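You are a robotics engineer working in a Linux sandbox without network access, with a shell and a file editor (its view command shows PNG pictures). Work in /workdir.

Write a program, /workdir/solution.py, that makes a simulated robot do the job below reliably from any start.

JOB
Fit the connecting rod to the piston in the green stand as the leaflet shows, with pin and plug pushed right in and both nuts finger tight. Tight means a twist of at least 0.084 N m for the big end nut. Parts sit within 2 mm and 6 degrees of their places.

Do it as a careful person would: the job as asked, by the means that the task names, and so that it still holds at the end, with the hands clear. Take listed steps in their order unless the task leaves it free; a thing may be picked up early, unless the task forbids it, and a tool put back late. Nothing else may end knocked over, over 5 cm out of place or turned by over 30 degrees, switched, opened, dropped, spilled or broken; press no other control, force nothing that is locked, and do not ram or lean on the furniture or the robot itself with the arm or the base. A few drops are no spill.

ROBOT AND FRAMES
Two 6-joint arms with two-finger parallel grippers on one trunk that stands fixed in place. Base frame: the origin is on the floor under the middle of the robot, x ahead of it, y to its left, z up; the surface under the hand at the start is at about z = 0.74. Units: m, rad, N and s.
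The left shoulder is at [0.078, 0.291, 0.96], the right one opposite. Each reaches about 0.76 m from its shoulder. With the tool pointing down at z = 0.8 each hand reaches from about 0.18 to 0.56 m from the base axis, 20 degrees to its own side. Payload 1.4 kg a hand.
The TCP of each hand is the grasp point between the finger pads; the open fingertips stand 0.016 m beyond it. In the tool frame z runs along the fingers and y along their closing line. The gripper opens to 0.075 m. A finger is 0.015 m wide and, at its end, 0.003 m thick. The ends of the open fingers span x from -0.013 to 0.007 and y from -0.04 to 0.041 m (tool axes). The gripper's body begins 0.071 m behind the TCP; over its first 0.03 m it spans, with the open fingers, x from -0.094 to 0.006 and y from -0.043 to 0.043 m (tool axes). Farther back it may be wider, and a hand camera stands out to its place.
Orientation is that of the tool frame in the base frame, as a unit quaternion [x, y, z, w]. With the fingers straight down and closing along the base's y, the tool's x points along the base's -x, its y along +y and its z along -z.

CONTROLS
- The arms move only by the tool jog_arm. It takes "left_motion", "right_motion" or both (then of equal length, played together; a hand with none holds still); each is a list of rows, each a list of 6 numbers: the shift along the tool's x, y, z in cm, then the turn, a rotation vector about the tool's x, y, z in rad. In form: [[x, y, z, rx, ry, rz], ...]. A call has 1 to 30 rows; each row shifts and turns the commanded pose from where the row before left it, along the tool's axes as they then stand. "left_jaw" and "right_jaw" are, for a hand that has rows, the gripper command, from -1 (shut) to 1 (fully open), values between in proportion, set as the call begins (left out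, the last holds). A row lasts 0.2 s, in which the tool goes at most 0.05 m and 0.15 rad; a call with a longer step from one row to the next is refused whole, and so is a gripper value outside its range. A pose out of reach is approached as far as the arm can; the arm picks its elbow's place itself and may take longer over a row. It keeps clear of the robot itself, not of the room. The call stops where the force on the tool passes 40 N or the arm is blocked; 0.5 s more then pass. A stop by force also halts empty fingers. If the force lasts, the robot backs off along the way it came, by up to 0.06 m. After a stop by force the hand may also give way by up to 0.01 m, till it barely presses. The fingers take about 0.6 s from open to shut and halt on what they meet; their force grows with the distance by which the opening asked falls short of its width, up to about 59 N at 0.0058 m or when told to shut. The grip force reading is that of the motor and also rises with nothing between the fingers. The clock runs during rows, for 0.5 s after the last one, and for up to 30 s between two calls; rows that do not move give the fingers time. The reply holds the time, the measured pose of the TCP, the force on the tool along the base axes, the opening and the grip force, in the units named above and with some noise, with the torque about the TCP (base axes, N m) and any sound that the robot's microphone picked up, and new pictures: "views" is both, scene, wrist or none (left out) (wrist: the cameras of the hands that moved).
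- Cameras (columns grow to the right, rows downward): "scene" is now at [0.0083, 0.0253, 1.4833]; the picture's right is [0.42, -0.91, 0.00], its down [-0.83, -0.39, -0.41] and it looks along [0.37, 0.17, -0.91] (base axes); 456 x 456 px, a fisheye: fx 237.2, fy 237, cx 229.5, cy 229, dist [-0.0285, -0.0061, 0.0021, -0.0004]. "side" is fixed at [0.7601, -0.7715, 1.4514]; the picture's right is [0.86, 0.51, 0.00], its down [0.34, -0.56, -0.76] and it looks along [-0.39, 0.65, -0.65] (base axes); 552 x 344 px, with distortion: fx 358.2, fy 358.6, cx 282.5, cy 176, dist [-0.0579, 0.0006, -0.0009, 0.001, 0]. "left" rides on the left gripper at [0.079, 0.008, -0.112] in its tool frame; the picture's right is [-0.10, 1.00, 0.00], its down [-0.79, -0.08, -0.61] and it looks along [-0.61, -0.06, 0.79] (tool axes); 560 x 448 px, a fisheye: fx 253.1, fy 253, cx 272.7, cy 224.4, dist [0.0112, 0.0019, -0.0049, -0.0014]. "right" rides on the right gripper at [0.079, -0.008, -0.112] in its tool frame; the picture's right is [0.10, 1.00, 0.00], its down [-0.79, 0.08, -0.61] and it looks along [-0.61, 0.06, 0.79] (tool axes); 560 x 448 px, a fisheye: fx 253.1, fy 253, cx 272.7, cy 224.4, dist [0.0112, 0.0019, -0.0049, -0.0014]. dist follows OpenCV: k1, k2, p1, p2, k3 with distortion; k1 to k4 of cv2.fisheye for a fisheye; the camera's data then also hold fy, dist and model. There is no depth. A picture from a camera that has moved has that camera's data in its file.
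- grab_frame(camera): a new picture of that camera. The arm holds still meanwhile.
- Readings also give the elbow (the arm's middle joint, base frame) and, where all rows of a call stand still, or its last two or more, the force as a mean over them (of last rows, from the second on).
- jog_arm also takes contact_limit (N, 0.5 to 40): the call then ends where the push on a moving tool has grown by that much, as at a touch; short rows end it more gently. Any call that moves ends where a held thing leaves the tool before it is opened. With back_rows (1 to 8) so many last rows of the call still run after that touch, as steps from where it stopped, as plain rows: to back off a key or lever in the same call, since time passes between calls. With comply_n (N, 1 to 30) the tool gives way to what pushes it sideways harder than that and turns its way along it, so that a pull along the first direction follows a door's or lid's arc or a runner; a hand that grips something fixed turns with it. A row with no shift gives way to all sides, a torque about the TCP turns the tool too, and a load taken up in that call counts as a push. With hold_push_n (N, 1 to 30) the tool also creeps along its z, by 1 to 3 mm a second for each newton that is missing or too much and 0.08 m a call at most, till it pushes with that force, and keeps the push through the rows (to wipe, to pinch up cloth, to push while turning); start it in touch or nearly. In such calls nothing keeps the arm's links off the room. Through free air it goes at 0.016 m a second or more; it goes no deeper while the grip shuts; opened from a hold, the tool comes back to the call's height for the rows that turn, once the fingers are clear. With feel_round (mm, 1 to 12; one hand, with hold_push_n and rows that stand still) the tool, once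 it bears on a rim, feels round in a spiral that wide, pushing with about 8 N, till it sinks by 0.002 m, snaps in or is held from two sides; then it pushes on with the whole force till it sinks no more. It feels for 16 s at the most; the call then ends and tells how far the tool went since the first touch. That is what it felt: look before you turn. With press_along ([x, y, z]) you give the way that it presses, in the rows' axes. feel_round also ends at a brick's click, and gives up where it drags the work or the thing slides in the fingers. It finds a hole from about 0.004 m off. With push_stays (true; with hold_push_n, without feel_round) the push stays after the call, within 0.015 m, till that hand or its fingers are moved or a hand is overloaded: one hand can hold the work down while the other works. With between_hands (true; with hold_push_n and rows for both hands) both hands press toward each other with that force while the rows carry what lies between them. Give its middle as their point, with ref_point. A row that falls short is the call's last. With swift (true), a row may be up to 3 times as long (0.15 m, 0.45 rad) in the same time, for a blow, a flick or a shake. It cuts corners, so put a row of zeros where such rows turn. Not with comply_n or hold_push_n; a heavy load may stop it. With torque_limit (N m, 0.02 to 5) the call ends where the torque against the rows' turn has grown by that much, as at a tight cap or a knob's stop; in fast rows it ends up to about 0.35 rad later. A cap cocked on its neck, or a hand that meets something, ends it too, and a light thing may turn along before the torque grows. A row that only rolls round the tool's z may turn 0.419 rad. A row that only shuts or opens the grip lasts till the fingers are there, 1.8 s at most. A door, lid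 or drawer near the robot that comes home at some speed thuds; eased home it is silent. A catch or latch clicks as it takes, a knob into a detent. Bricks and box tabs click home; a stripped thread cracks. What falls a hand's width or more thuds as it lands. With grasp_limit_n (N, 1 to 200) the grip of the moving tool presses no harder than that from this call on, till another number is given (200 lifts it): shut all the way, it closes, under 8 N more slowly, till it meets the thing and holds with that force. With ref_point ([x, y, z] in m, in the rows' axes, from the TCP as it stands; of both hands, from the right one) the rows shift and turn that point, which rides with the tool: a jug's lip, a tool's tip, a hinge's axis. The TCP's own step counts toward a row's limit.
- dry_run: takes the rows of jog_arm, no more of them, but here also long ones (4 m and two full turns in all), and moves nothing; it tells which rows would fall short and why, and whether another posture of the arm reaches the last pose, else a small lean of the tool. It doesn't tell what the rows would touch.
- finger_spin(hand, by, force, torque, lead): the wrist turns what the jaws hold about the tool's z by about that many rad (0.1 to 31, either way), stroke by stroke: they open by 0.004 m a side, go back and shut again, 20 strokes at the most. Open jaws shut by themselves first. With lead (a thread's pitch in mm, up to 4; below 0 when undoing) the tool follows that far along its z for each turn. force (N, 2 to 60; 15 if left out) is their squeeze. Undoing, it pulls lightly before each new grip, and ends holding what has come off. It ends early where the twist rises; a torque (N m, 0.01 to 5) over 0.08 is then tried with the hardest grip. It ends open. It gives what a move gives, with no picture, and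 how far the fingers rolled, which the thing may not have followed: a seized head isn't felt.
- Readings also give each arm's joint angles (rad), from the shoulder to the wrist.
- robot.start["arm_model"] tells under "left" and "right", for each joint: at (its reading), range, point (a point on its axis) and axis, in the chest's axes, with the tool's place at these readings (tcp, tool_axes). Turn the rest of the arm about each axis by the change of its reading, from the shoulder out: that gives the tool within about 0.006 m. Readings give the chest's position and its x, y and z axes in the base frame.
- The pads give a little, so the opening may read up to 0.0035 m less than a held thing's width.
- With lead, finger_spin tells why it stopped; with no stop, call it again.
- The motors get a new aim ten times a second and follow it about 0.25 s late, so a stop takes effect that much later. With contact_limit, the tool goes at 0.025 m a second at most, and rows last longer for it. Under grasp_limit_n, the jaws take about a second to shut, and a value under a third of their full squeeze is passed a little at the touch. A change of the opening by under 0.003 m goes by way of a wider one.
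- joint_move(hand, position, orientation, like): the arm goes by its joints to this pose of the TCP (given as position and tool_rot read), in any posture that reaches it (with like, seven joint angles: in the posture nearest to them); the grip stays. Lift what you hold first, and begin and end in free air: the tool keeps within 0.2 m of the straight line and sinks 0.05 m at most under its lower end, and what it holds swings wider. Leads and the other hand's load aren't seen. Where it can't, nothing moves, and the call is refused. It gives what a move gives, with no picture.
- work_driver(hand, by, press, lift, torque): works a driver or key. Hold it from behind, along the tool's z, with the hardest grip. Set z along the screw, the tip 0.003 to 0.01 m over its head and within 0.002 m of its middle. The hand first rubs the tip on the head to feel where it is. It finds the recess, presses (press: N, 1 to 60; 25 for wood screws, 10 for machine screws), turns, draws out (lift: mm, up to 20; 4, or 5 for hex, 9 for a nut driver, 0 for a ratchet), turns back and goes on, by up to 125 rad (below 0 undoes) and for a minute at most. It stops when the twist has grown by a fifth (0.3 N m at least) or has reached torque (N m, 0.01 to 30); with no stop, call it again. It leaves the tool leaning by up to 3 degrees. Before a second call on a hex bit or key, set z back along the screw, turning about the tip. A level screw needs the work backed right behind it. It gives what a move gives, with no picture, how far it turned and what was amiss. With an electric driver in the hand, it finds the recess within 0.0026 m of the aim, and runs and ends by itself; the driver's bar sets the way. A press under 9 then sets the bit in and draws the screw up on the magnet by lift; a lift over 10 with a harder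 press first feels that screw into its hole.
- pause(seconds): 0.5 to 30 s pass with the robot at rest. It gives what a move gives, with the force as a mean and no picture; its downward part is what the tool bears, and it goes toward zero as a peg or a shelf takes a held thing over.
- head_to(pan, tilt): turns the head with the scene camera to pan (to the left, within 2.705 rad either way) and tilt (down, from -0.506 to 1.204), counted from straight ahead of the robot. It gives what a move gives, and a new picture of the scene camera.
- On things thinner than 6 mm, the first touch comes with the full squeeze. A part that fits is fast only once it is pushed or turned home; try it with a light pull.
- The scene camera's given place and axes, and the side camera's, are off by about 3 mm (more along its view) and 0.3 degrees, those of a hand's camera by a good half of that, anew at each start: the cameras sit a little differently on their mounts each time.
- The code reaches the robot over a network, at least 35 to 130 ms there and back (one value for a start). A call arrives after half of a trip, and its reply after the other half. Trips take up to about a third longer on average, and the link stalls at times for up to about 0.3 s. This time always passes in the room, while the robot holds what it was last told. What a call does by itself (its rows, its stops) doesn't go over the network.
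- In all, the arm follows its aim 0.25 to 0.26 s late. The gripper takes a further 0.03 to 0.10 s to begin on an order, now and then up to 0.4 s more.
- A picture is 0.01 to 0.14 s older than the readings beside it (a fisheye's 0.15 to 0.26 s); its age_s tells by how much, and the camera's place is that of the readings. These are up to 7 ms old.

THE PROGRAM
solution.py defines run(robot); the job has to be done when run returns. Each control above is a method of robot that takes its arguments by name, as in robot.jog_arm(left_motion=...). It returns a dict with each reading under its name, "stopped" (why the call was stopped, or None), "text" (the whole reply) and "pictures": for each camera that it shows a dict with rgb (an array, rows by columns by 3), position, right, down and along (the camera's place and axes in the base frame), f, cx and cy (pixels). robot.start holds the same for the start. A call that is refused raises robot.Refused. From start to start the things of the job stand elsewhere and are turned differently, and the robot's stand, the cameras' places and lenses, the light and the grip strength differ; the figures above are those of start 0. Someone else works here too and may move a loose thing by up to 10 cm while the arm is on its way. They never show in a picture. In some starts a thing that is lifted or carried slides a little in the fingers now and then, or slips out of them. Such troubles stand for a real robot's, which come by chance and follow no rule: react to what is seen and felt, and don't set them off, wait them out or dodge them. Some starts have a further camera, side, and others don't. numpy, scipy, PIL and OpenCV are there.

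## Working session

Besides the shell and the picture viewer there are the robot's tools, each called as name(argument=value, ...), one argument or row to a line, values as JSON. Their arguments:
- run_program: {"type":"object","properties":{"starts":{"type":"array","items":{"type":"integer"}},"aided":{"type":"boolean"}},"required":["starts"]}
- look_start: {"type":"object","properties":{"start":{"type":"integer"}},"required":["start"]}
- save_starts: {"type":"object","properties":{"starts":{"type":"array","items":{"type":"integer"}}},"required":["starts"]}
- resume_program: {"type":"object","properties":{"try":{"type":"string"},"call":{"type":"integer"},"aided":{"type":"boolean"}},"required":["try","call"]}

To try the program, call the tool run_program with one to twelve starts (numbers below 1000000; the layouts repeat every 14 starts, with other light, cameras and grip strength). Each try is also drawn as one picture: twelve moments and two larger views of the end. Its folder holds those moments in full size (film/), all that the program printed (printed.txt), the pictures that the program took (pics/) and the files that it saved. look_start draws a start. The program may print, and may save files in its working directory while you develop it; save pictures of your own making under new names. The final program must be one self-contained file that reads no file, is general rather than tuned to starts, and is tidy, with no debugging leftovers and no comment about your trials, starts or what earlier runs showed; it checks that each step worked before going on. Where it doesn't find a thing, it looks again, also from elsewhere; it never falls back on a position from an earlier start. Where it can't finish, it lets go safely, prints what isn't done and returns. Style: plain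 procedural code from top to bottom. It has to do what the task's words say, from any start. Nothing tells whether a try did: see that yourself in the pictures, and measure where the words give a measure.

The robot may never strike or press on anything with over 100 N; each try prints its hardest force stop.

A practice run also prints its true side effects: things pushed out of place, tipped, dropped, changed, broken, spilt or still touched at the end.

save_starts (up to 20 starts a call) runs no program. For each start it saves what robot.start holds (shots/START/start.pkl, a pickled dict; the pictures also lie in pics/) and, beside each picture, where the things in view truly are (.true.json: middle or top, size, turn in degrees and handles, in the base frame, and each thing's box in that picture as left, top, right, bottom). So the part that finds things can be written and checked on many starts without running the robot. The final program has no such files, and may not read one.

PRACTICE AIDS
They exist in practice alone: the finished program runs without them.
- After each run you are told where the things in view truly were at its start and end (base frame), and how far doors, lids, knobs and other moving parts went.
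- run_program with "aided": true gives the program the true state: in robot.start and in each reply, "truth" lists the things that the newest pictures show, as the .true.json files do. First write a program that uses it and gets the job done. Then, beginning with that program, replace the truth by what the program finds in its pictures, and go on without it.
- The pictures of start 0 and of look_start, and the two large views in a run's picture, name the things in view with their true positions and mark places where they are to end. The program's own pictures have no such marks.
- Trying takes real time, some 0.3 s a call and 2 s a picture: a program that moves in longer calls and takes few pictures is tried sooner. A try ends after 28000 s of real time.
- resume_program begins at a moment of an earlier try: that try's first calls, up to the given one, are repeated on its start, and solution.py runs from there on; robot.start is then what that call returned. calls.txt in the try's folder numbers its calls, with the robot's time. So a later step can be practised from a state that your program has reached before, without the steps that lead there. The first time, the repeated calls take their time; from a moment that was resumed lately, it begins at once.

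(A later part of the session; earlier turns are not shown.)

run_program(
  starts=[165,166,167,168,169,170,171,172,173,174,175,176],
  aided=true,
)

```text
start 165: the program ran to its end; ended at 1622 s after 697 calls; force stops 0; side effects: none; picture: runs/048_start165/film.png
truly, at the start (base frame, m): connecting rod middle [0.543, 0.168, 0.749], turned -82.0 degrees; gudgeon pin middle [0.41, -0.054, 0.758], turned -70.0 degrees; pin plug middle [0.427, -0.095, 0.758], turned -70.0 degrees; bearing shell middle [0.55, -0.166, 0.75], turned 14.0 degrees; rod cap middle [0.689, 0.225, 0.752], turned 160.0 degrees; big end nut middle [0.638, -0.143, 0.746], turned 31.0 degrees; big end nut middle [0.517, -0.16, 0.746], turned 56.0 degrees
truly, at the end (base frame, m): connecting rod middle [0.57, 0.0, 0.852], turned 90.0 degrees; gudgeon pin middle [0.571, 0.0, 0.786], turned -90.0 degrees; pin plug middle [0.551, 0.0, 0.786], turned -90.0 degrees; bearing shell middle [0.57, 0.0, 0.881], turned 90.0 degrees; rod cap middle [0.571, 0.0, 0.903], turned 90.0 degrees; big end nut middle [0.57, 0.026, 0.921], turned -22.0 degrees; big end nut middle [0.57, -0.026, 0.921], turned 33.0 degrees
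Trying again: the cap slipped out of the fingers.
Trying again: the cap slipped out of the fingers.
All parts are fitted.

start 166: the program ran to its end; ended at 1374 s after 605 calls; force stops 0; side effects: none; picture: runs/048_start166/film.png
truly, at the start (base frame, m): connecting rod middle [0.551, 0.184, 0.749], turned -114.0 degrees; gudgeon pin middle [0.533, -0.217, 0.758], turned -107.0 degrees; pin plug middle [0.521, -0.261, 0.758], turned -107.0 degrees; bearing shell middle [0.415, -0.068, 0.75], turned -116.0 degrees; rod cap middle [0.404, 0.123, 0.752], turned 48.0 degrees; big end nut middle [0.56, -0.156, 0.746], turned 80.0 degrees; big end nut middle [0.598, -0.167, 0.746], turned 117.0 degrees; pin block middle [0.519, -0.265, 0.747], turned -107.0 degrees
truly, at the end (base frame, m): connecting rod middle [0.571, 0.0, 0.852], turned 90.0 degrees; gudgeon pin middle [0.571, 0.0, 0.786], turned -90.0 degrees; pin plug middle [0.551, 0.0, 0.786], turned -90.0 degrees; bearing shell middle [0.57, 0.0, 0.881], turned -90.0 degrees; rod cap middle [0.57, 0.0, 0.903], turned 90.0 degrees; big end nut middle [0.57, -0.026, 0.921], turned 93.0 degrees; big end nut middle [0.571, 0.026, 0.921], turned 101.0 degrees
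All parts are fitted.

start 167: the program ran to its end; ended at 1478 s after 663 calls; force stops 0; side effects: none; picture: runs/048_start167/film.png
truly, at the start (base frame, m): connecting rod middle [0.623, 0.21, 0.749], turned -65.0 degrees; gudgeon pin middle [0.445, -0.099, 0.758], turned -122.0 degrees; pin plug middle [0.422, -0.138, 0.758], turned -122.0 degrees; bearing shell middle [0.625, -0.162, 0.75], turned -13.0 degrees; rod cap middle [0.4, 0.241, 0.752], turned 17.0 degrees; big end nut middle [0.516, -0.149, 0.746], turned -162.0 degrees; big end nut middle [0.523, -0.211, 0.746], turned -138.0 degrees; pin block middle [0.418, -0.141, 0.747], turned -122.0 degrees
truly, at the end (base frame, m): connecting rod middle [0.57, 0.0, 0.852], turned 90.0 degrees; gudgeon pin middle [0.571, 0.0, 0.786], turned -90.0 degrees; pin plug middle [0.551, 0.0, 0.786], turned -89.0 degrees; bearing shell middle [0.571, 0.0, 0.881], turned -90.0 degrees; rod cap middle [0.57, 0.0, 0.903], turned 91.0 degrees; big end nut middle [0.57, -0.026, 0.921], turned 149.0 degrees; big end nut middle [0.57, 0.026, 0.921], turned -144.0 degrees
Trying again: the rod slipped out of the fingers.
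All parts are fitted.

start 168: the program ran to its end; ended at 1409 s after 626 calls; force stops 0; side effects: none; picture: runs/048_start168/film.png
truly, at the start (base frame, m): connecting rod middle [0.432, 0.104, 0.749], turned -76.0 degrees; gudgeon pin middle [0.45, -0.119, 0.758], turned -76.0 degrees; pin plug middle [0.462, -0.163, 0.758], turned -76.0 degrees; bearing shell middle [0.437, -0.025, 0.75], turned 27.0 degrees; rod cap middle [0.402, 0.307, 0.752], turned -13.0 degrees; big end nut middle [0.645, -0.196, 0.746], turned 20.0 degrees; big end nut middle [0.617, -0.313, 0.746], turned 2.0 degrees; engine piston middle [0.57, 0.0, 0.781], turned -90.0 degrees; pin block middle [0.462, -0.167, 0.747], turned -76.0 degrees
truly, at the end (base frame, m): connecting rod middle [0.57, 0.0, 0.852], turned 90.0 degrees; gudgeon pin middle [0.571, 0.0, 0.786], turned -90.0 degrees; pin plug middle [0.551, 0.0, 0.786], turned -90.0 degrees; bearing shell middle [0.57, 0.0, 0.881], turned 90.0 degrees; rod cap middle [0.571, 0.0, 0.903], turned -89.0 degrees; big end nut middle [0.57, 0.026, 0.921], turned -23.0 degrees; big end nut middle [0.57, -0.026, 0.921], turned -31.0 degrees
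All parts are fitted.

start 169: the program ran to its end; ended at 1303 s after 566 calls; force stops 0; side effects: none; picture: runs/048_start169/film.png
truly, at the start (base frame, m): connecting rod middle [0.581, 0.2, 0.749], turned -121.0 degrees; gudgeon pin middle [0.436, -0.129, 0.758], turned -91.0 degrees; pin plug middle [0.437, -0.174, 0.758], turned -91.0 degrees; bearing shell middle [0.626, 0.074, 0.75], turned 19.0 degrees; rod cap middle [0.429, -0.03, 0.752], turned 163.0 degrees; big end nut middle [0.684, -0.016, 0.746], turned 102.0 degrees; big end nut middle [0.504, -0.106, 0.746], turned -47.0 degrees; pin block middle [0.435, -0.179, 0.747], turned -91.0 degrees
truly, at the end (base frame, m): connecting rod middle [0.57, 0.0, 0.852], turned 90.0 degrees; gudgeon pin middle [0.571, 0.0, 0.786], turned -92.0 degrees; pin plug middle [0.551, 0.001, 0.786], turned -92.0 degrees; bearing shell middle [0.647, 0.044, 0.752], turned 81.0 degrees; rod cap middle [0.429, -0.03, 0.752], turned 163.0 degrees; big end nut middle [0.684, -0.016, 0.746], turned 102.0 degrees; big end nut middle [0.504, -0.106, 0.746], turned -47.0 degrees
Trying again: the shell could not be picked up.
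Trying again: no hand can take the shell from where it lies to its place.
Trying again: the shell could not be picked up.
Trying again: the shell could not be picked up.
Trying again: the shell could not be picked up.
Trying again: the shell could not be picked up.
Trying again: the shell could not be picked up.
Stopped: the shell would not go home. Not fitted: shell, cap, nut 1, nut 2.

start 170: the program ran to its end; ended at 1596 s after 735 calls; force stops 0; side effects: none; picture: runs/048_start170/film.png
truly, at the start (base frame, m): connecting rod middle [0.411, 0.254, 0.749], turned -76.0 degrees; gudgeon pin middle [0.365, -0.002, 0.758], turned -65.0 degrees; pin plug middle [0.385, -0.043, 0.758], turned -65.0 degrees; bearing shell middle [0.309, 0.02, 0.75], turned -62.0 degrees; rod cap middle [0.493, 0.14, 0.752], turned 133.0 degrees; big end nut middle [0.551, -0.01, 0.746], turned -55.0 degrees; big end nut middle [0.621, -0.073, 0.746], turned 149.0 degrees; pin block middle [0.386, -0.047, 0.747], turned -65.0 degrees; engine piston middle [0.57, 0.1, 0.781], turned -90.0 degrees
truly, at the end (base frame, m): connecting rod middle [0.57, 0.1, 0.852], turned 90.0 degrees; gudgeon pin middle [0.571, 0.1, 0.786], turned -90.0 degrees; pin plug middle [0.552, 0.1, 0.786], turned -90.0 degrees; bearing shell middle [0.57, 0.1, 0.881], turned -90.0 degrees; rod cap middle [0.57, 0.1, 0.903], turned 90.0 degrees; big end nut middle [0.57, 0.126, 0.921], turned -74.0 degrees; big end nut middle [0.57, 0.074, 0.921], turned 161.0 degrees
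All parts are fitted.

start 171: the program ran to its end; ended at 1435 s after 630 calls; force stops 0; side effects: none; picture: runs/048_start171/film.png
truly, at the start (base frame, m): connecting rod middle [0.7, -0.204, 0.749], turned -167.0 degrees; gudgeon pin middle [0.424, -0.385, 0.758], turned -151.0 degrees; pin plug middle [0.385, -0.408, 0.758], turned -151.0 degrees; bearing shell middle [0.489, -0.236, 0.75], turned 116.0 degrees; rod cap middle [0.523, -0.075, 0.752], turned -8.0 degrees; big end nut middle [0.576, -0.457, 0.746], turned -133.0 degrees; big end nut middle [0.505, -0.475, 0.746], turned 134.0 degrees; pin block middle [0.381, -0.409, 0.747], turned -151.0 degrees; leaflet middle [0.482, -0.719, 0.873], turned -131.0 degrees
truly, at the end (base frame, m): connecting rod middle [0.545, -0.333, 0.852], turned 45.0 degrees; gudgeon pin middle [0.545, -0.333, 0.786], turned -135.0 degrees; pin plug middle [0.531, -0.319, 0.786], turned -135.0 degrees; bearing shell middle [0.545, -0.332, 0.881], turned 45.0 degrees; rod cap middle [0.545, -0.333, 0.903], turned -135.0 degrees; big end nut middle [0.526, -0.351, 0.921], turned 175.0 degrees; big end nut middle [0.563, -0.314, 0.921], turned 62.0 degrees; pin block middle [0.381, -0.409, 0.747], turned -151.0 degrees; leaflet middle [0.482, -0.719, 0.873], turned -131.0 degrees; engine piston middle [0.545, -0.333, 0.781], turned -135.0 degrees
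Trying again: the pin slipped out of the fingers.
Trying again: the pin slipped out of the fingers.
All parts are fitted.

start 172: the program ran to its end; ended at 1447 s after 669 calls; force stops 0; side effects: none; picture: runs/048_start172/film.png
truly, at the start (base frame, m): connecting rod middle [0.368, 0.232, 0.749], turned -36.0 degrees; gudgeon pin middle [0.422, 0.086, 0.758], turned -33.0 degrees; pin plug middle [0.461, 0.062, 0.758], turned -33.0 degrees; bearing shell middle [0.482, 0.218, 0.75], turned 19.0 degrees; rod cap middle [0.573, 0.408, 0.752], turned -13.0 degrees; big end nut middle [0.719, 0.219, 0.746], turned 84.0 degrees; big end nut middle [0.683, 0.078, 0.746], turned -76.0 degrees; engine piston middle [0.545, 0.262, 0.781], turned -45.0 degrees; pin block middle [0.464, 0.059, 0.747], turned -33.0 degrees
truly, at the end (base frame, m): connecting rod middle [0.545, 0.262, 0.852], turned 135.0 degrees; gudgeon pin middle [0.545, 0.262, 0.786], turned -45.0 degrees; pin plug middle [0.532, 0.248, 0.786], turned -45.0 degrees; bearing shell middle [0.545, 0.262, 0.881], turned 135.0 degrees; rod cap middle [0.545, 0.262, 0.903], turned 136.0 degrees; big end nut middle [0.526, 0.28, 0.921], turned 1.0 degrees; big end nut middle [0.563, 0.244, 0.921], turned -124.0 degrees
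Trying again: the cap slipped out of the fingers.
All parts are fitted.

start 173: the program ran to its end; ended at 1365 s after 634 calls; force stops 0; side effects: none; picture: runs/048_start173/film.png
truly, at the start (base frame, m): connecting rod middle [0.53, 0.142, 0.749], turned -72.0 degrees; gudgeon pin middle [0.436, -0.085, 0.758], turned -87.0 degrees; pin plug middle [0.44, -0.13, 0.758], turned -87.0 degrees; bearing shell middle [0.423, -0.322, 0.75], turned -19.0 degrees; rod cap middle [0.59, 0.316, 0.752], turned -42.0 degrees; big end nut middle [0.644, -0.079, 0.746], turned -97.0 degrees; big end nut middle [0.493, -0.285, 0.746], turned -155.0 degrees; pin block middle [0.439, -0.134, 0.747], turned -87.0 degrees; engine piston middle [0.57, 0.0, 0.781], turned -90.0 degrees
truly, at the end (base frame, m): connecting rod middle [0.57, 0.0, 0.852], turned 90.0 degrees; gudgeon pin middle [0.571, 0.0, 0.786], turned -90.0 degrees; pin plug middle [0.551, 0.0, 0.786], turned -91.0 degrees; bearing shell middle [0.57, 0.0, 0.881], turned -90.0 degrees; rod cap middle [0.57, 0.0, 0.903], turned -91.0 degrees; big end nut middle [0.57, 0.026, 0.921], turned -141.0 degrees; big end nut middle [0.57, -0.026, 0.921], turned -152.0 degrees
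All parts are fitted.

start 174: the program ran to its end; ended at 1409 s after 602 calls; force stops 0; side effects: none; picture: runs/048_start174/film.png
truly, at the start (base frame, m): connecting rod middle [0.565, 0.215, 0.749], turned -83.0 degrees; gudgeon pin middle [0.475, -0.112, 0.758], turned -64.0 degrees; pin plug middle [0.496, -0.152, 0.758], turned -64.0 degrees; bearing shell middle [0.515, -0.25, 0.75], turned 51.0 degrees; rod cap middle [0.469, 0.036, 0.752], turned 44.0 degrees; big end nut middle [0.58, -0.169, 0.746], turned -106.0 degrees; big end nut middle [0.629, -0.317, 0.746], turned 149.0 degrees; engine piston middle [0.57, 0.0, 0.781], turned -90.0 degrees; pin block middle [0.497, -0.156, 0.747], turned -64.0 degrees
truly, at the end (base frame, m): connecting rod middle [0.57, 0.0, 0.852], turned 90.0 degrees; gudgeon pin middle [0.571, 0.0, 0.786], turned -90.0 degrees; pin plug middle [0.551, 0.0, 0.786], turned -91.0 degrees; bearing shell middle [0.57, 0.0, 0.881], turned 90.0 degrees; rod cap middle [0.57, 0.0, 0.903], turned 91.0 degrees; big end nut middle [0.57, -0.026, 0.921], turned -147.0 degrees; big end nut middle [0.57, 0.026, 0.921], turned 158.0 degrees
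All parts are fitted.

start 175: the program ran to its end; ended at 1462 s after 666 calls; force stops 0; side effects: none; picture: runs/048_start175/film.png
truly, at the start (base frame, m): connecting rod middle [0.487, 0.26, 0.749], turned -97.0 degrees; gudgeon pin middle [0.457, -0.018, 0.758], turned -60.0 degrees; pin plug middle [0.481, -0.056, 0.758], turned -60.0 degrees; bearing shell middle [0.523, 0.087, 0.75], turned 61.0 degrees; rod cap middle [0.437, 0.156, 0.752], turned -84.0 degrees; big end nut middle [0.608, 0.025, 0.746], turned 167.0 degrees; big end nut middle [0.669, -0.094, 0.746], turned 72.0 degrees; engine piston middle [0.62, 0.15, 0.781], turned -90.0 degrees; pin block middle [0.482, -0.061, 0.747], turned -60.0 degrees
truly, at the end (base frame, m): connecting rod middle [0.62, 0.15, 0.852], turned 90.0 degrees; gudgeon pin middle [0.621, 0.15, 0.786], turned -90.0 degrees; pin plug middle [0.601, 0.15, 0.786], turned -90.0 degrees; bearing shell middle [0.62, 0.15, 0.881], turned 90.0 degrees; rod cap middle [0.62, 0.15, 0.903], turned -90.0 degrees; big end nut middle [0.62, 0.124, 0.921], turned 172.0 degrees; big end nut middle [0.62, 0.176, 0.921], turned 56.0 degrees
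All parts are fitted.

start 176: the program ran to its end; ended at 1554 s after 680 calls; force stops 0; side effects: none; picture: runs/048_start176/film.png
truly, at the start (base frame, m): connecting rod middle [0.507, 0.19, 0.749], turned -105.0 degrees; gudgeon pin middle [0.447, -0.136, 0.758], turned -128.0 degrees; pin plug middle [0.42, -0.173, 0.758], turned -128.0 degrees; bearing shell middle [0.503, -0.012, 0.75], turned -164.0 degrees; rod cap middle [0.404, -0.006, 0.752], turned -28.0 degrees; big end nut middle [0.568, -0.135, 0.746], turned 93.0 degrees; big end nut middle [0.546, -0.205, 0.746], turned -139.0 degrees; pin block middle [0.417, -0.175, 0.747], turned -128.0 degrees; engine piston middle [0.57, 0.0, 0.781], turned -90.0 degrees
truly, at the end (base frame, m): connecting rod middle [0.57, 0.0, 0.852], turned 90.0 degrees; gudgeon pin middle [0.571, 0.0, 0.786], turned -90.0 degrees; pin plug middle [0.551, 0.0, 0.786], turned -90.0 degrees; bearing shell middle [0.57, 0.0, 0.881], turned -90.0 degrees; rod cap middle [0.571, -0.001, 0.903], turned -89.0 degrees; big end nut middle [0.57, -0.026, 0.921], turned 32.0 degrees; big end nut middle [0.57, 0.026, 0.921], turned -144.0 degrees
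Trying again: the rod slipped out of the fingers.
All parts are fitted.
```

```bash
cd /workdir && cp -r src old/src_048 && ls runs/048_start169 | head -50 && cat runs/048_start169/log.txt | head -200
```

```text
calls.txt
ck_110.pkl
ck_154.pkl
ck_194.pkl
ck_211.pkl
ck_258.pkl
ck_52.pkl
ck_93.pkl
film
film.png
log.txt
p0005.pkl
p0006.pkl
p0007.pkl
p0008.pkl
p0009.pkl
p0010.pkl
p0012.pkl
p0014.pkl
p0016.pkl
p0018.pkl
p0020.pkl
p0022.pkl
p0024.pkl
p0026.pkl
p0028.pkl
p0030.pkl
p0034.pkl
p0036.pkl
p0038.pkl
p0040.pkl
p0042.pkl
p0044.pkl
p0046.pkl
p0048.pkl
p0050.pkl
p0052.pkl
p0056.pkl
p0059.pkl
p0083.pkl
p0086.pkl
p0093.pkl
p0097.pkl
p0099.pkl
p0110.pkl
p0113.pkl
p0115.pkl
p0118.pkl
p0120.pkl
p0122.pkl
[10 17s 36s] survey block 2 0 [ 437.6 -181.1  740. ]
[10 17s 37s] survey rod 1 0 [639.1 160.9 749.3]
[10 17s 37s] survey shell 1 0 [627.4  72.  760. ]
[10 17s 37s] survey cap 1 0 [428.6 -33.8 740. ]
[10 17s 37s] survey nut 1 2 0 [ 505.5 -108.1  740. ]
[10 17s 38s] survey nut 2 1 0 [685.8 -19.1 740. ]
[14 22s 50s] mount 40.0 [3.2 1.1 0.2] 0.7556194536408912
[14 22s 50s] mount 75.1 [2.7 1.  0.6] 0.7664549652974747
[16 29s 62s]   fit ['stand'] 0.77 [  0.5  -3.5  -1.1   0.9 -22.2 -15.1]
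[18 32s 69s]   fit ['stand'] 0.79 [-2.9  0.6 -0.2 -1.9  3.5  1.1]
[20 37s 77s]   fit ['stand'] 0.75 [-0.9  0.4 -1.  -2.2  6.3 -0.2]
[22 43s 88s]   fit ['stand'] 0.78 [-1.3 -1.7  0.  -1.   0.7 -2.9]
[24 50s 99s]   fit ['stand'] 0.77 [-0.1  1.1  0.1  1.3  0.   1.3]
[26 54s 108s]   fit ['stand'] 0.78 [ 0.6  1.7  0.1 -0.2 -0.2  3.6]
[28 58s 115s]   fit ['stand'] 0.75 [ 1.5  1.7  0.3  0.6 -1.8  3.5]
[30 64s 124s]   fit ['stand'] 0.78 [-0.  -0.2 -0.5 -3.   0.3  2.1]
[36 76s 143s] mount 40.0 [ 3.3 -2.  -0.8] 0.5800596381500831
[36 76s 143s] mount 75.1 [ 1.7 -1.7  2.2] 0.5462722543673302
[38 82s 153s]   fit ['stand'] 0.71 [-11.6   8.2 -10.4  33.9  34.8 -52.6]
[40 88s 163s]   fit ['stand'] 0.76 [-1.6 -3.3  1.6 -3.4 -3.6 -6.5]
[42 95s 172s]   fit ['stand'] 0.70 [ 1.9 -2.1  1.2 -1.4 -2.  -3.2]
[44 99s 177s]   fit ['stand'] 0.77 [-0.7  3.   0.1  2.  -0.9  0.9]
[46 105s 185s]   fit ['stand'] 0.46 [ 0.  -3.6  0.4 -7.  -1.  -1.6]
[46 105s 187s]   fit ['stand'] 0.71 [-3.4 -4.6 -5.3 -9.4 12.4 -3. ]
[48 114s 197s]   fit ['stand'] 0.76 [-1.1  0.2 -0.7  0.8  1.6  0.3]
[50 119s 204s]   fit ['stand'] 0.74 [ 2.1 -0.5  1.7  0.4 -5.1 -2. ]
[52 123s 212s]   fit ['stand'] 0.73 [ 0.2 -0.6 -0.6 -1.   0.4 -0.8]
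[52 123s 212s] CHECKPOINT cal
[56 139s 231s] recognise rod 1 0.7971072
[56 139s 231s]   fit ['rod'] 0.71 [ 0.3 -0.9 -2.  -0.8  6.1 -1.1]
[56 139s 236s] plan rod left 1.9 [-0.2  1.   0.1  0.3] []
[59 149s 246s]   fit ['rod'] 0.76 [ 1.5  0.7  0.2  0.6 -1.1  2.6]
[66 158s 254s]   trim True 6 [0.7 0.8 0.6]
[70 162s 257s]   trim True 3 [1.  0.3 0.8]
[71 164s 260s]   shut 18.2 [-1.   0.5 -0.6]
[72 166s 263s] grasp rod left 18.2 [1.  0.  0.6 0.  0.  0. ]
[83 197s 303s] recognise rod 1 0.89668214
[83 197s 303s]   fit ['rod'] 0.82 [ 0.  -0.  -0.3  1.9  1.9  0.7]
[83 197s 303s] plan rod right 0.4 None 0.4066653805336017
[86 205s 313s]   fit ['rod'] 0.58 [-1.3  0.4 -1.2  3.   3.2  1.4]
[86 205s 314s]   fit ['rod'] 0.58 [-1.3  0.5 -1.2  1.9  2.   3.6]
[88 210s 317s]   trim True 1 [0.1 1.4 0.3]
[90 211s 319s]   trim True 1 [0.5 1.2 0.4]
[91 214s 321s]   shut 17.8 [ 2.  -0.6 -1.2]
[92 216s 324s] grasp rod right 17.8 [-2.   0.   1.2  0.   0.   0. ]
[93 216s 328s]   fit ['rod'] 0.54 [  0.2  -0.5   2.8 -55.4  -6.4   5.9]
[93 216s 328s] CHECKPOINT rod
[97 225s 340s]   fit ['stand'] 0.74 [ 0.5 -0.2 -0.4  0.4 -0.  -0.5]
[97 225s 340s]   fit ['rod'] 0.64 [  2.    0.1  -0.8   6.9 -42.8   0.4]
[99 229s 347s]   fit ['stand'] 0.73 [ 0.1  1.   0.1  0.8 -1.1  1.6]
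[99 229s 347s]   fit ['rod'] 0.69 [-0.   0.  -0.  -0.1 -0.1 -0.1]
[99 229s 347s] near [-0.1 -0.6 31.4] [-0.3  0.3  0. ] lag [ -0.2 -28.2 -15.1 -58.   13.    2.5]
[100 231s 349s]   trim True 1 [-0.2  0.5 -0.5]
[101 232s 351s] enter 0 0 [-0.4  0.4 21. ]
[101 232s 351s]   trim True 0 [-0.1  0.7  2.5]
[102 234s 354s] enter 0 0 [ 0.6  0.5 13.2]
[103 236s 356s]   work 1 0 [-0.1  0.5 -0.7]
[104 237s 359s]   work 1 0 [0.1 0.7 0.5]
[105 239s 361s]   work 1 0 [ 1.3 -1.5  0.2]
[110 246s 370s]   fit ['stand'] 0.69 [-0.   1.5  0.2  0.3 -0.9  4.1]
[110 246s 370s]   fit ['rod'] 0.81 [-3.1 -0.5 -1.6  0.1 -3.3  2.6]
[110 246s 370s] in_work rod True [-0.7 -0.3 -1.9] [ 0.  -0.2  0.2] [([0.57, 0.0, 0.852], 90.0, 0)]
[110 246s 370s] CHECKPOINT rodin
[110 246s 370s] CHECKPOINT roddone
[113 255s 380s] recognise block 1 0.6777564
[113 255s 381s]   fit ['block'] 0.71 [-0.3  0.6  4.4  1.7 -0.3  0.1]
[113 255s 381s]   fit ['pin'] 0.38 [ 0.3  2.3  0.3  1.1 -0.   3.6]
[113 255s 381s]   fit ['pin'] 0.51 [-1.3  4.5  0.6  1.6  0.5 -3.4]
[113 255s 381s] plan pin right 0.6 None 0.6378491984887815
[115 261s 387s]   fit ['pin'] 0.34 [-0.  -0.5 -0.2 -0.6  0.3  0.2]
[115 261s 387s]   fit ['pin'] 0.50 [ 1.4  7.3  3.8  3.1 -1.   5.1]
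[118 264s 393s]   fit ['pin'] 0.15 [ 0.1 -0.2  0.  -0.1  0.1  0.4]
[118 264s 393s]   fit ['pin'] 0.25 [-0.1  2.5 -0.1  0.4  0.   0.3]
[120 271s 401s]   fit ['block'] 0.61 [ 1.7  3.8  4.4  0.  -0.  93.7]
[120 271s 402s]   fit ['block'] 0.61 [  1.7   3.8   4.4   0.   -0.  -11. ]
[120 271s 402s]   fit ['block'] 0.61 [   1.7    3.8    4.4    0.    -0.  -115.7]
[120 271s 402s] recognise block 1 0.5990495
[120 271s 402s]   fit ['block'] 0.62 [-0.3  0.5  4.3  1.3 -0.7  0.1]
[120 271s 403s]   fit ['block'] 0.62 [-0.3  0.5  4.4  2.2 -0.4  0.1]
[120 271s 403s]   fit ['pin'] 0.30 [-6.7 -4.8  0.  -1.6  0.1 -1.9]
[120 271s 403s]   fit ['pin'] 0.37 [-7.6 -9.8 -1.5 -3.2  0.9 -2.1]
[122 279s 412s] recognise block 1 0.92379975
[122 279s 412s]   fit ['block'] 0.89 [ 0.1 -0.6  1.2  0.2 -0.8 -0.2]
[122 279s 413s]   fit ['pin'] 0.66 [ 0.3 -4.3 -1.7 -2.5 -3.1 18.1]
[122 279s 413s] plan pin right 0.7 None 0.7282551121085653
[124 286s 420s]   fit ['pin'] 0.63 [ -0.1   0.4  -1.1   0.8 -11.4 -22.6]
[127 289s 424s]   fit ['pin'] 0.53 [ 0.6  0.2 -1.  -0.   4.2  0.5]
[127 289s 424s]   fit ['pin'] 0.53 [-1.6 -0.5 -0.7 -0.4 -2.3 -2.3]
[134 298s 433s]   trim True 6 [ 0.7 -0.3  0.7]
[135 299s 434s]   trim True 0 [ 0.6 -0.5  0.7]
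[136 301s 436s]   shut 18.5 [-1.  -0.2  0.1]
[138 304s 439s]   trim True 1 [0.3 1.2 0.2]
[139 305s 440s]   trim True 0 [0.1 0.3 0.3]
[140 307s 442s]   shut 18.5 [-0.9 -0.  -0.8]
[142 310s 445s]   trim True 1 [-0.5 -0.6 -0.6]
[143 311s 446s]   trim True 0 [-0.8 -0.  -0.5]
[144 313s 449s]   shut 18.4 [ 1.   0.5 -2.4]
[148 318s 453s]   trim True 3 [-0.7 -0.8 -0.3]
[151 320s 457s]   trim True 2 [-0.4  0.9 -0.2]
[152 323s 460s]   shut 14.8 [ 0.5  0.9 -3.2]
[153 326s 463s] grasp pin right 14.8 [-0.5  0.   3.2  0.   0.   0. ]
[154 326s 465s]   fit ['pin'] 0.52 [-0.2 -0.3  0.6 -0.  -0.4 -0.1]
[154 326s 465s] CHECKPOINT pin
[157 330s 472s]   fit ['stand'] 0.72 [ 0.4 -1.   0.2 -2.5 -1.2 -1.6]
[157 330s 472s]   fit ['piston'] 0.79 [-0.6  0.1  0.2 -0.3  0.3 -5.2]
[157 330s 472s]   fit ['pin'] 0.45 [-0.3  0.1  0.2  0.  -0.6 -0.1]
[159 332s 477s]   fit ['stand'] 0.71 [ 0.2  0.2  0.8 -1.4 -2.2  0.2]
[159 332s 477s]   fit ['piston'] 0.80 [-1.1  0.   0.3  0.   0.  -1.5]
[159 332s 477s]   fit ['pin'] 0.56 [ 0.   0.   0.2 -0.  -0.7 -0.1]
[159 332s 477s] near [-55.6  -1.4  -4.3] [-0.7  0.8  0.5] lag [ -2.3  -8.2  -6.  -10.5   1.    4.1]
[162 335s 482s]   trim True 3 [-1.2 -0.1 -0.4]
[167 340s 487s]   trim True 5 [ 0.2  0.4 -0.5]
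[168 341s 489s]   trim True 1 [ 0.4 -0.1  1.1]
[168 341s 489s] enter 0 0 [-45.3  -0.4   1.1]
[169 343s 490s]   work 0.5 0 [ 1.5 -0.7  0.2]
[170 344s 493s]   work 1 0 [-10.1  -1.6  -0.8]
[171 346s 495s]   work 1 0 [-6.4  0.2 -0.8]
[172 348s 498s]   work 1 0 [-3.3 -0.7 -0.8]
[173 350s 500s]   work 1 0 [-1.2  0.1 -0.5]
[174 351s 502s]   work 1 0 [-1.  -0.1 -0.3]
[175 352s 504s]   work 2.5 0 [-0.8 -0.2 -0.4]
[176 356s 510s]   work 4 1 [ 0.3 -0.6 -0.4]
[182 366s 519s]   trim True 1 [-0.8  0.6  1.5]
[184 367s 520s]   trim True 2 [0.5 0.3 0.4]
[189 372s 527s]   trim True 5 [-0.   0.2  1.5]
[192 375s 530s]   trim True 3 [-0.2  1.2  0.6]
[193 377s 532s]   work 0.5 0 [3.4 0.1 4.7]
[194 379s 534s] CHECKPOINT pindone
[197 388s 543s] recognise block 1 0.99965817
[197 388s 544s]   fit ['block'] 0.91 [ 0.   0.   3.8 -2.9 -0.9  0.1]
[197 388s 544s]   fit ['plug'] 0.68 [ 0.4  0.  -1.1 -0.   0.5  0.3]
[197 388s 544s] plan plug right 0.4 None 0.42337200229526767
[199 396s 553s]   fit ['plug'] 0.34 [-0.8 -0.4 -0.7 -0.4  2.   0.6]
[199 396s 553s]   fit ['plug'] 0.84 [-0.9  2.1 -4.7  0.9  5.8  1.3]
[202 399s 558s]   fit ['plug'] 0.82 [-0.1 -0.2 -0.2 -0.1  1.   0.9]
[205 404s 563s]   trim True 2 [1.  0.2 0.7]
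[208 407s 566s]   trim True 2 [0.7 0.3 0.9]
[209 409s 569s]   shut 14.399999999999999 [-1.   0.6 -0.3]
[210 412s 571s] grasp plug right 14.399999999999999 [1.  0.  0.3 0.  0.  0. ]
[211 412s 574s]   fit ['plug'] 0.72 [ 0.6 -0.1  1.1  0.6 12.5 -0.9]
[211 412s 574s] CHECKPOINT plug
[214 416s 580s]   fit ['stand'] 0.71 [ 1.3 -1.7  0.9 -2.5 -2.8 -3.5]
[214 416s 580s]   fit ['piston'] 0.72 [-0.6  0.1  0.5  0.2 -0.2 -2.1]
[214 416s 581s]   fit ['plug'] 0.50 [ 0.   0.1  0.1 -1.   7.7  1.2]
[216 419s 586s]   fit ['stand'] 0.67 [-1.   0.8 -0.4 -1.2  0.9  1.8]
[216 419s 586s]   fit ['piston'] 0.79 [-0.4  0.2  0.2  0.1 -0.2  0.3]
[216 419s 586s]   fit ['plug'] 0.68 [-0.   0.   0.  -0.  -0.3  0.1]
[216 419s 586s] near [-21.4  -0.9  -4. ] [-0.4  0.7 -0.1] lag [  0.3 -17.6  10.5 -17.4   3.5  -1.1]
[220 423s 591s]   trim True 4 [-0.3  0.7 -0.8]
[222 425s 593s]   trim True 2 [-0.8 -0.6  0.4]
[226 429s 597s]   trim True 4 [-0.2  0.1  0.2]
[226 429s 597s] enter 0 0 [-17.2  -0.    0.2]
[227 430s 599s]   work 0.5 0 [ 3.3 -0.2  2.5]
[229 432s 601s]   trim True 2 [-0.7  0.6  0.2]
[234 437s 607s]   trim True 5 [-0.8 -0.6  0.4]
[240 443s 615s]   trim True 6 [ 0.2 -0.1  0.7]
[240 443s 615s] enter 0 0 [-9.  -0.2  0.7]
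[241 444s 617s]   work 0.5 0 [ 0.6 -0.2  2.5]
[242 446s 620s]   work 1 0 [ 0.7 -0.8  1.6]
[249 457s 630s]   trim True 1 [0.1 0.7 1.3]
[252 460s 633s]   trim True 3 [-0.3 -0.6  0.1]
[253 461s 636s]   work 1 0 [-0.6 -0.8  1.5]
[254 463s 638s]   work 1 0 [-0.6 -1.   1.5]
[255 464s 641s]   work 4 0 [-0.1 -1.2  1.9]
[258 470s 651s]   fit ['stand'] 0.75 [ 0.  -0.1  0.1  0.6  0.2  0.6]
[258 470s 651s]   fit ['piston'] 0.67 [ 0.4 -0.1  0.2 -0.4  0.1 -1.5]
[258 470s 651s]   fit ['plug'] 0.79 [ 0.5  0.2  0.5 -0.   3.6 -1.8]
[258 470s 651s] in_work plug True [0.2 0.1 0.4] [ 0.   0.2 -0. ] [([0.551, 0.001, 0.786], -92.0, 90)]
[258 470s 651s]   copper 0.8561413
[258 470s 651s] CHECKPOINT plugin
[258 470s 651s] CHECKPOINT plugdone
[262 485s 670s]   fit ['shell'] 0.25 [ -1.3  -2.5  -1.2   0.    0.  -66.5]
[262 485s 670s]   fit ['shell'] 0.22 [ -0.1  -3.6  -1.7   0.   -0.  -56.9]
[262 485s 670s]   fit ['shell'] 0.31 [  0.1  -9.7   3.2  -0.   -0.  -50.9]
[262 485s 670s] recognise shell 1 0.32135752
[266 497s 686s] survey block 2 2 [ 439.3 -182.1  740.1]
[266 497s 686s] survey shell 1 1 [627.4  72.  760. ]
[266 497s 686s] survey cap 2 2 [428.6 -33.8 740. ]
[266 497s 686s] survey nut 1 1 1 [ 505.5 -108.1  740. ]
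[266 497s 687s] survey nut 2 0 0 [685.8 -19.1 740. ]
[268 503s 696s] recognise shell 1 0.817683
[268 503s 696s]   fit ['shell'] 0.74 [  2.3  -4.6  -2.6  -1.1  16.5 -15.6]
[268 503s 696s] plan shell left 1.0 None 1.0180472405183305
[270 509s 703s]   fit ['shell'] 0.29 [-0.6 -0.2 -0.  -2.8  8.3  0.6]
[270 509s 703s]   fit ['shell'] 0.83 [  4.4  -7.1  -0.3 -12.9  30.6   6.2]
[273 513s 710s]   fit ['shell'] 0.78 [ 1.9 -0.6  0.3 -5.5 17.8  2.7]
[283 524s 721s]   trim False 9 [-2.   0.2 -0.9]
[287 528s 724s]   trim True 3 [-0.  -0.2  0.3]
[288 532s 727s]   shut 0.0 [ 0.4  1.  -2.7]
[292 538s 735s]   fit ['shell'] 0.47 [ 3.7 -6.1 -2.2  0.   0.  20.8]
[292 538s 735s]   fit ['shell'] 0.46 [ 1.8 -5.3 -1.2  0.   0.  40.3]
[292 538s 735s]   fit ['shell'] 0.48 [ 0.7 -6.4 -1.6 -0.   0.  -7. ]
[292 538s 735s] recognise shell 1 0.6145483
[292 538s 735s]   fit ['shell'] 0.51 [-0.2 -0.7  0.1  6.3  2.1 -1. ]
[292 538s 735s]   fit ['shell'] 0.54 [ 0.7 -4.  -1.9 17.1  7.1  2.4]
[292 538s 738s] plan shell left 3.7 [-0.4  0.7  0.6  0.4] []
[295 548s 746s]   fit ['shell'] 0.35 [-0.1 -0.9 -0.5 -9.7 -2.6 -0.3]
[295 548s 746s]   fit ['shell'] 0.43 [ 0.5 -3.9 -1.9 -6.7 -1.3 11.6]
[297 551s 753s]   fit ['shell'] 0.48 [ -0.4  -1.3  -0.4  -0.    0.  149.5]
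[297 551s 753s]   fit ['shell'] 0.48 [-0.4 -1.3 -0.4 -0.   0.  44.9]
```

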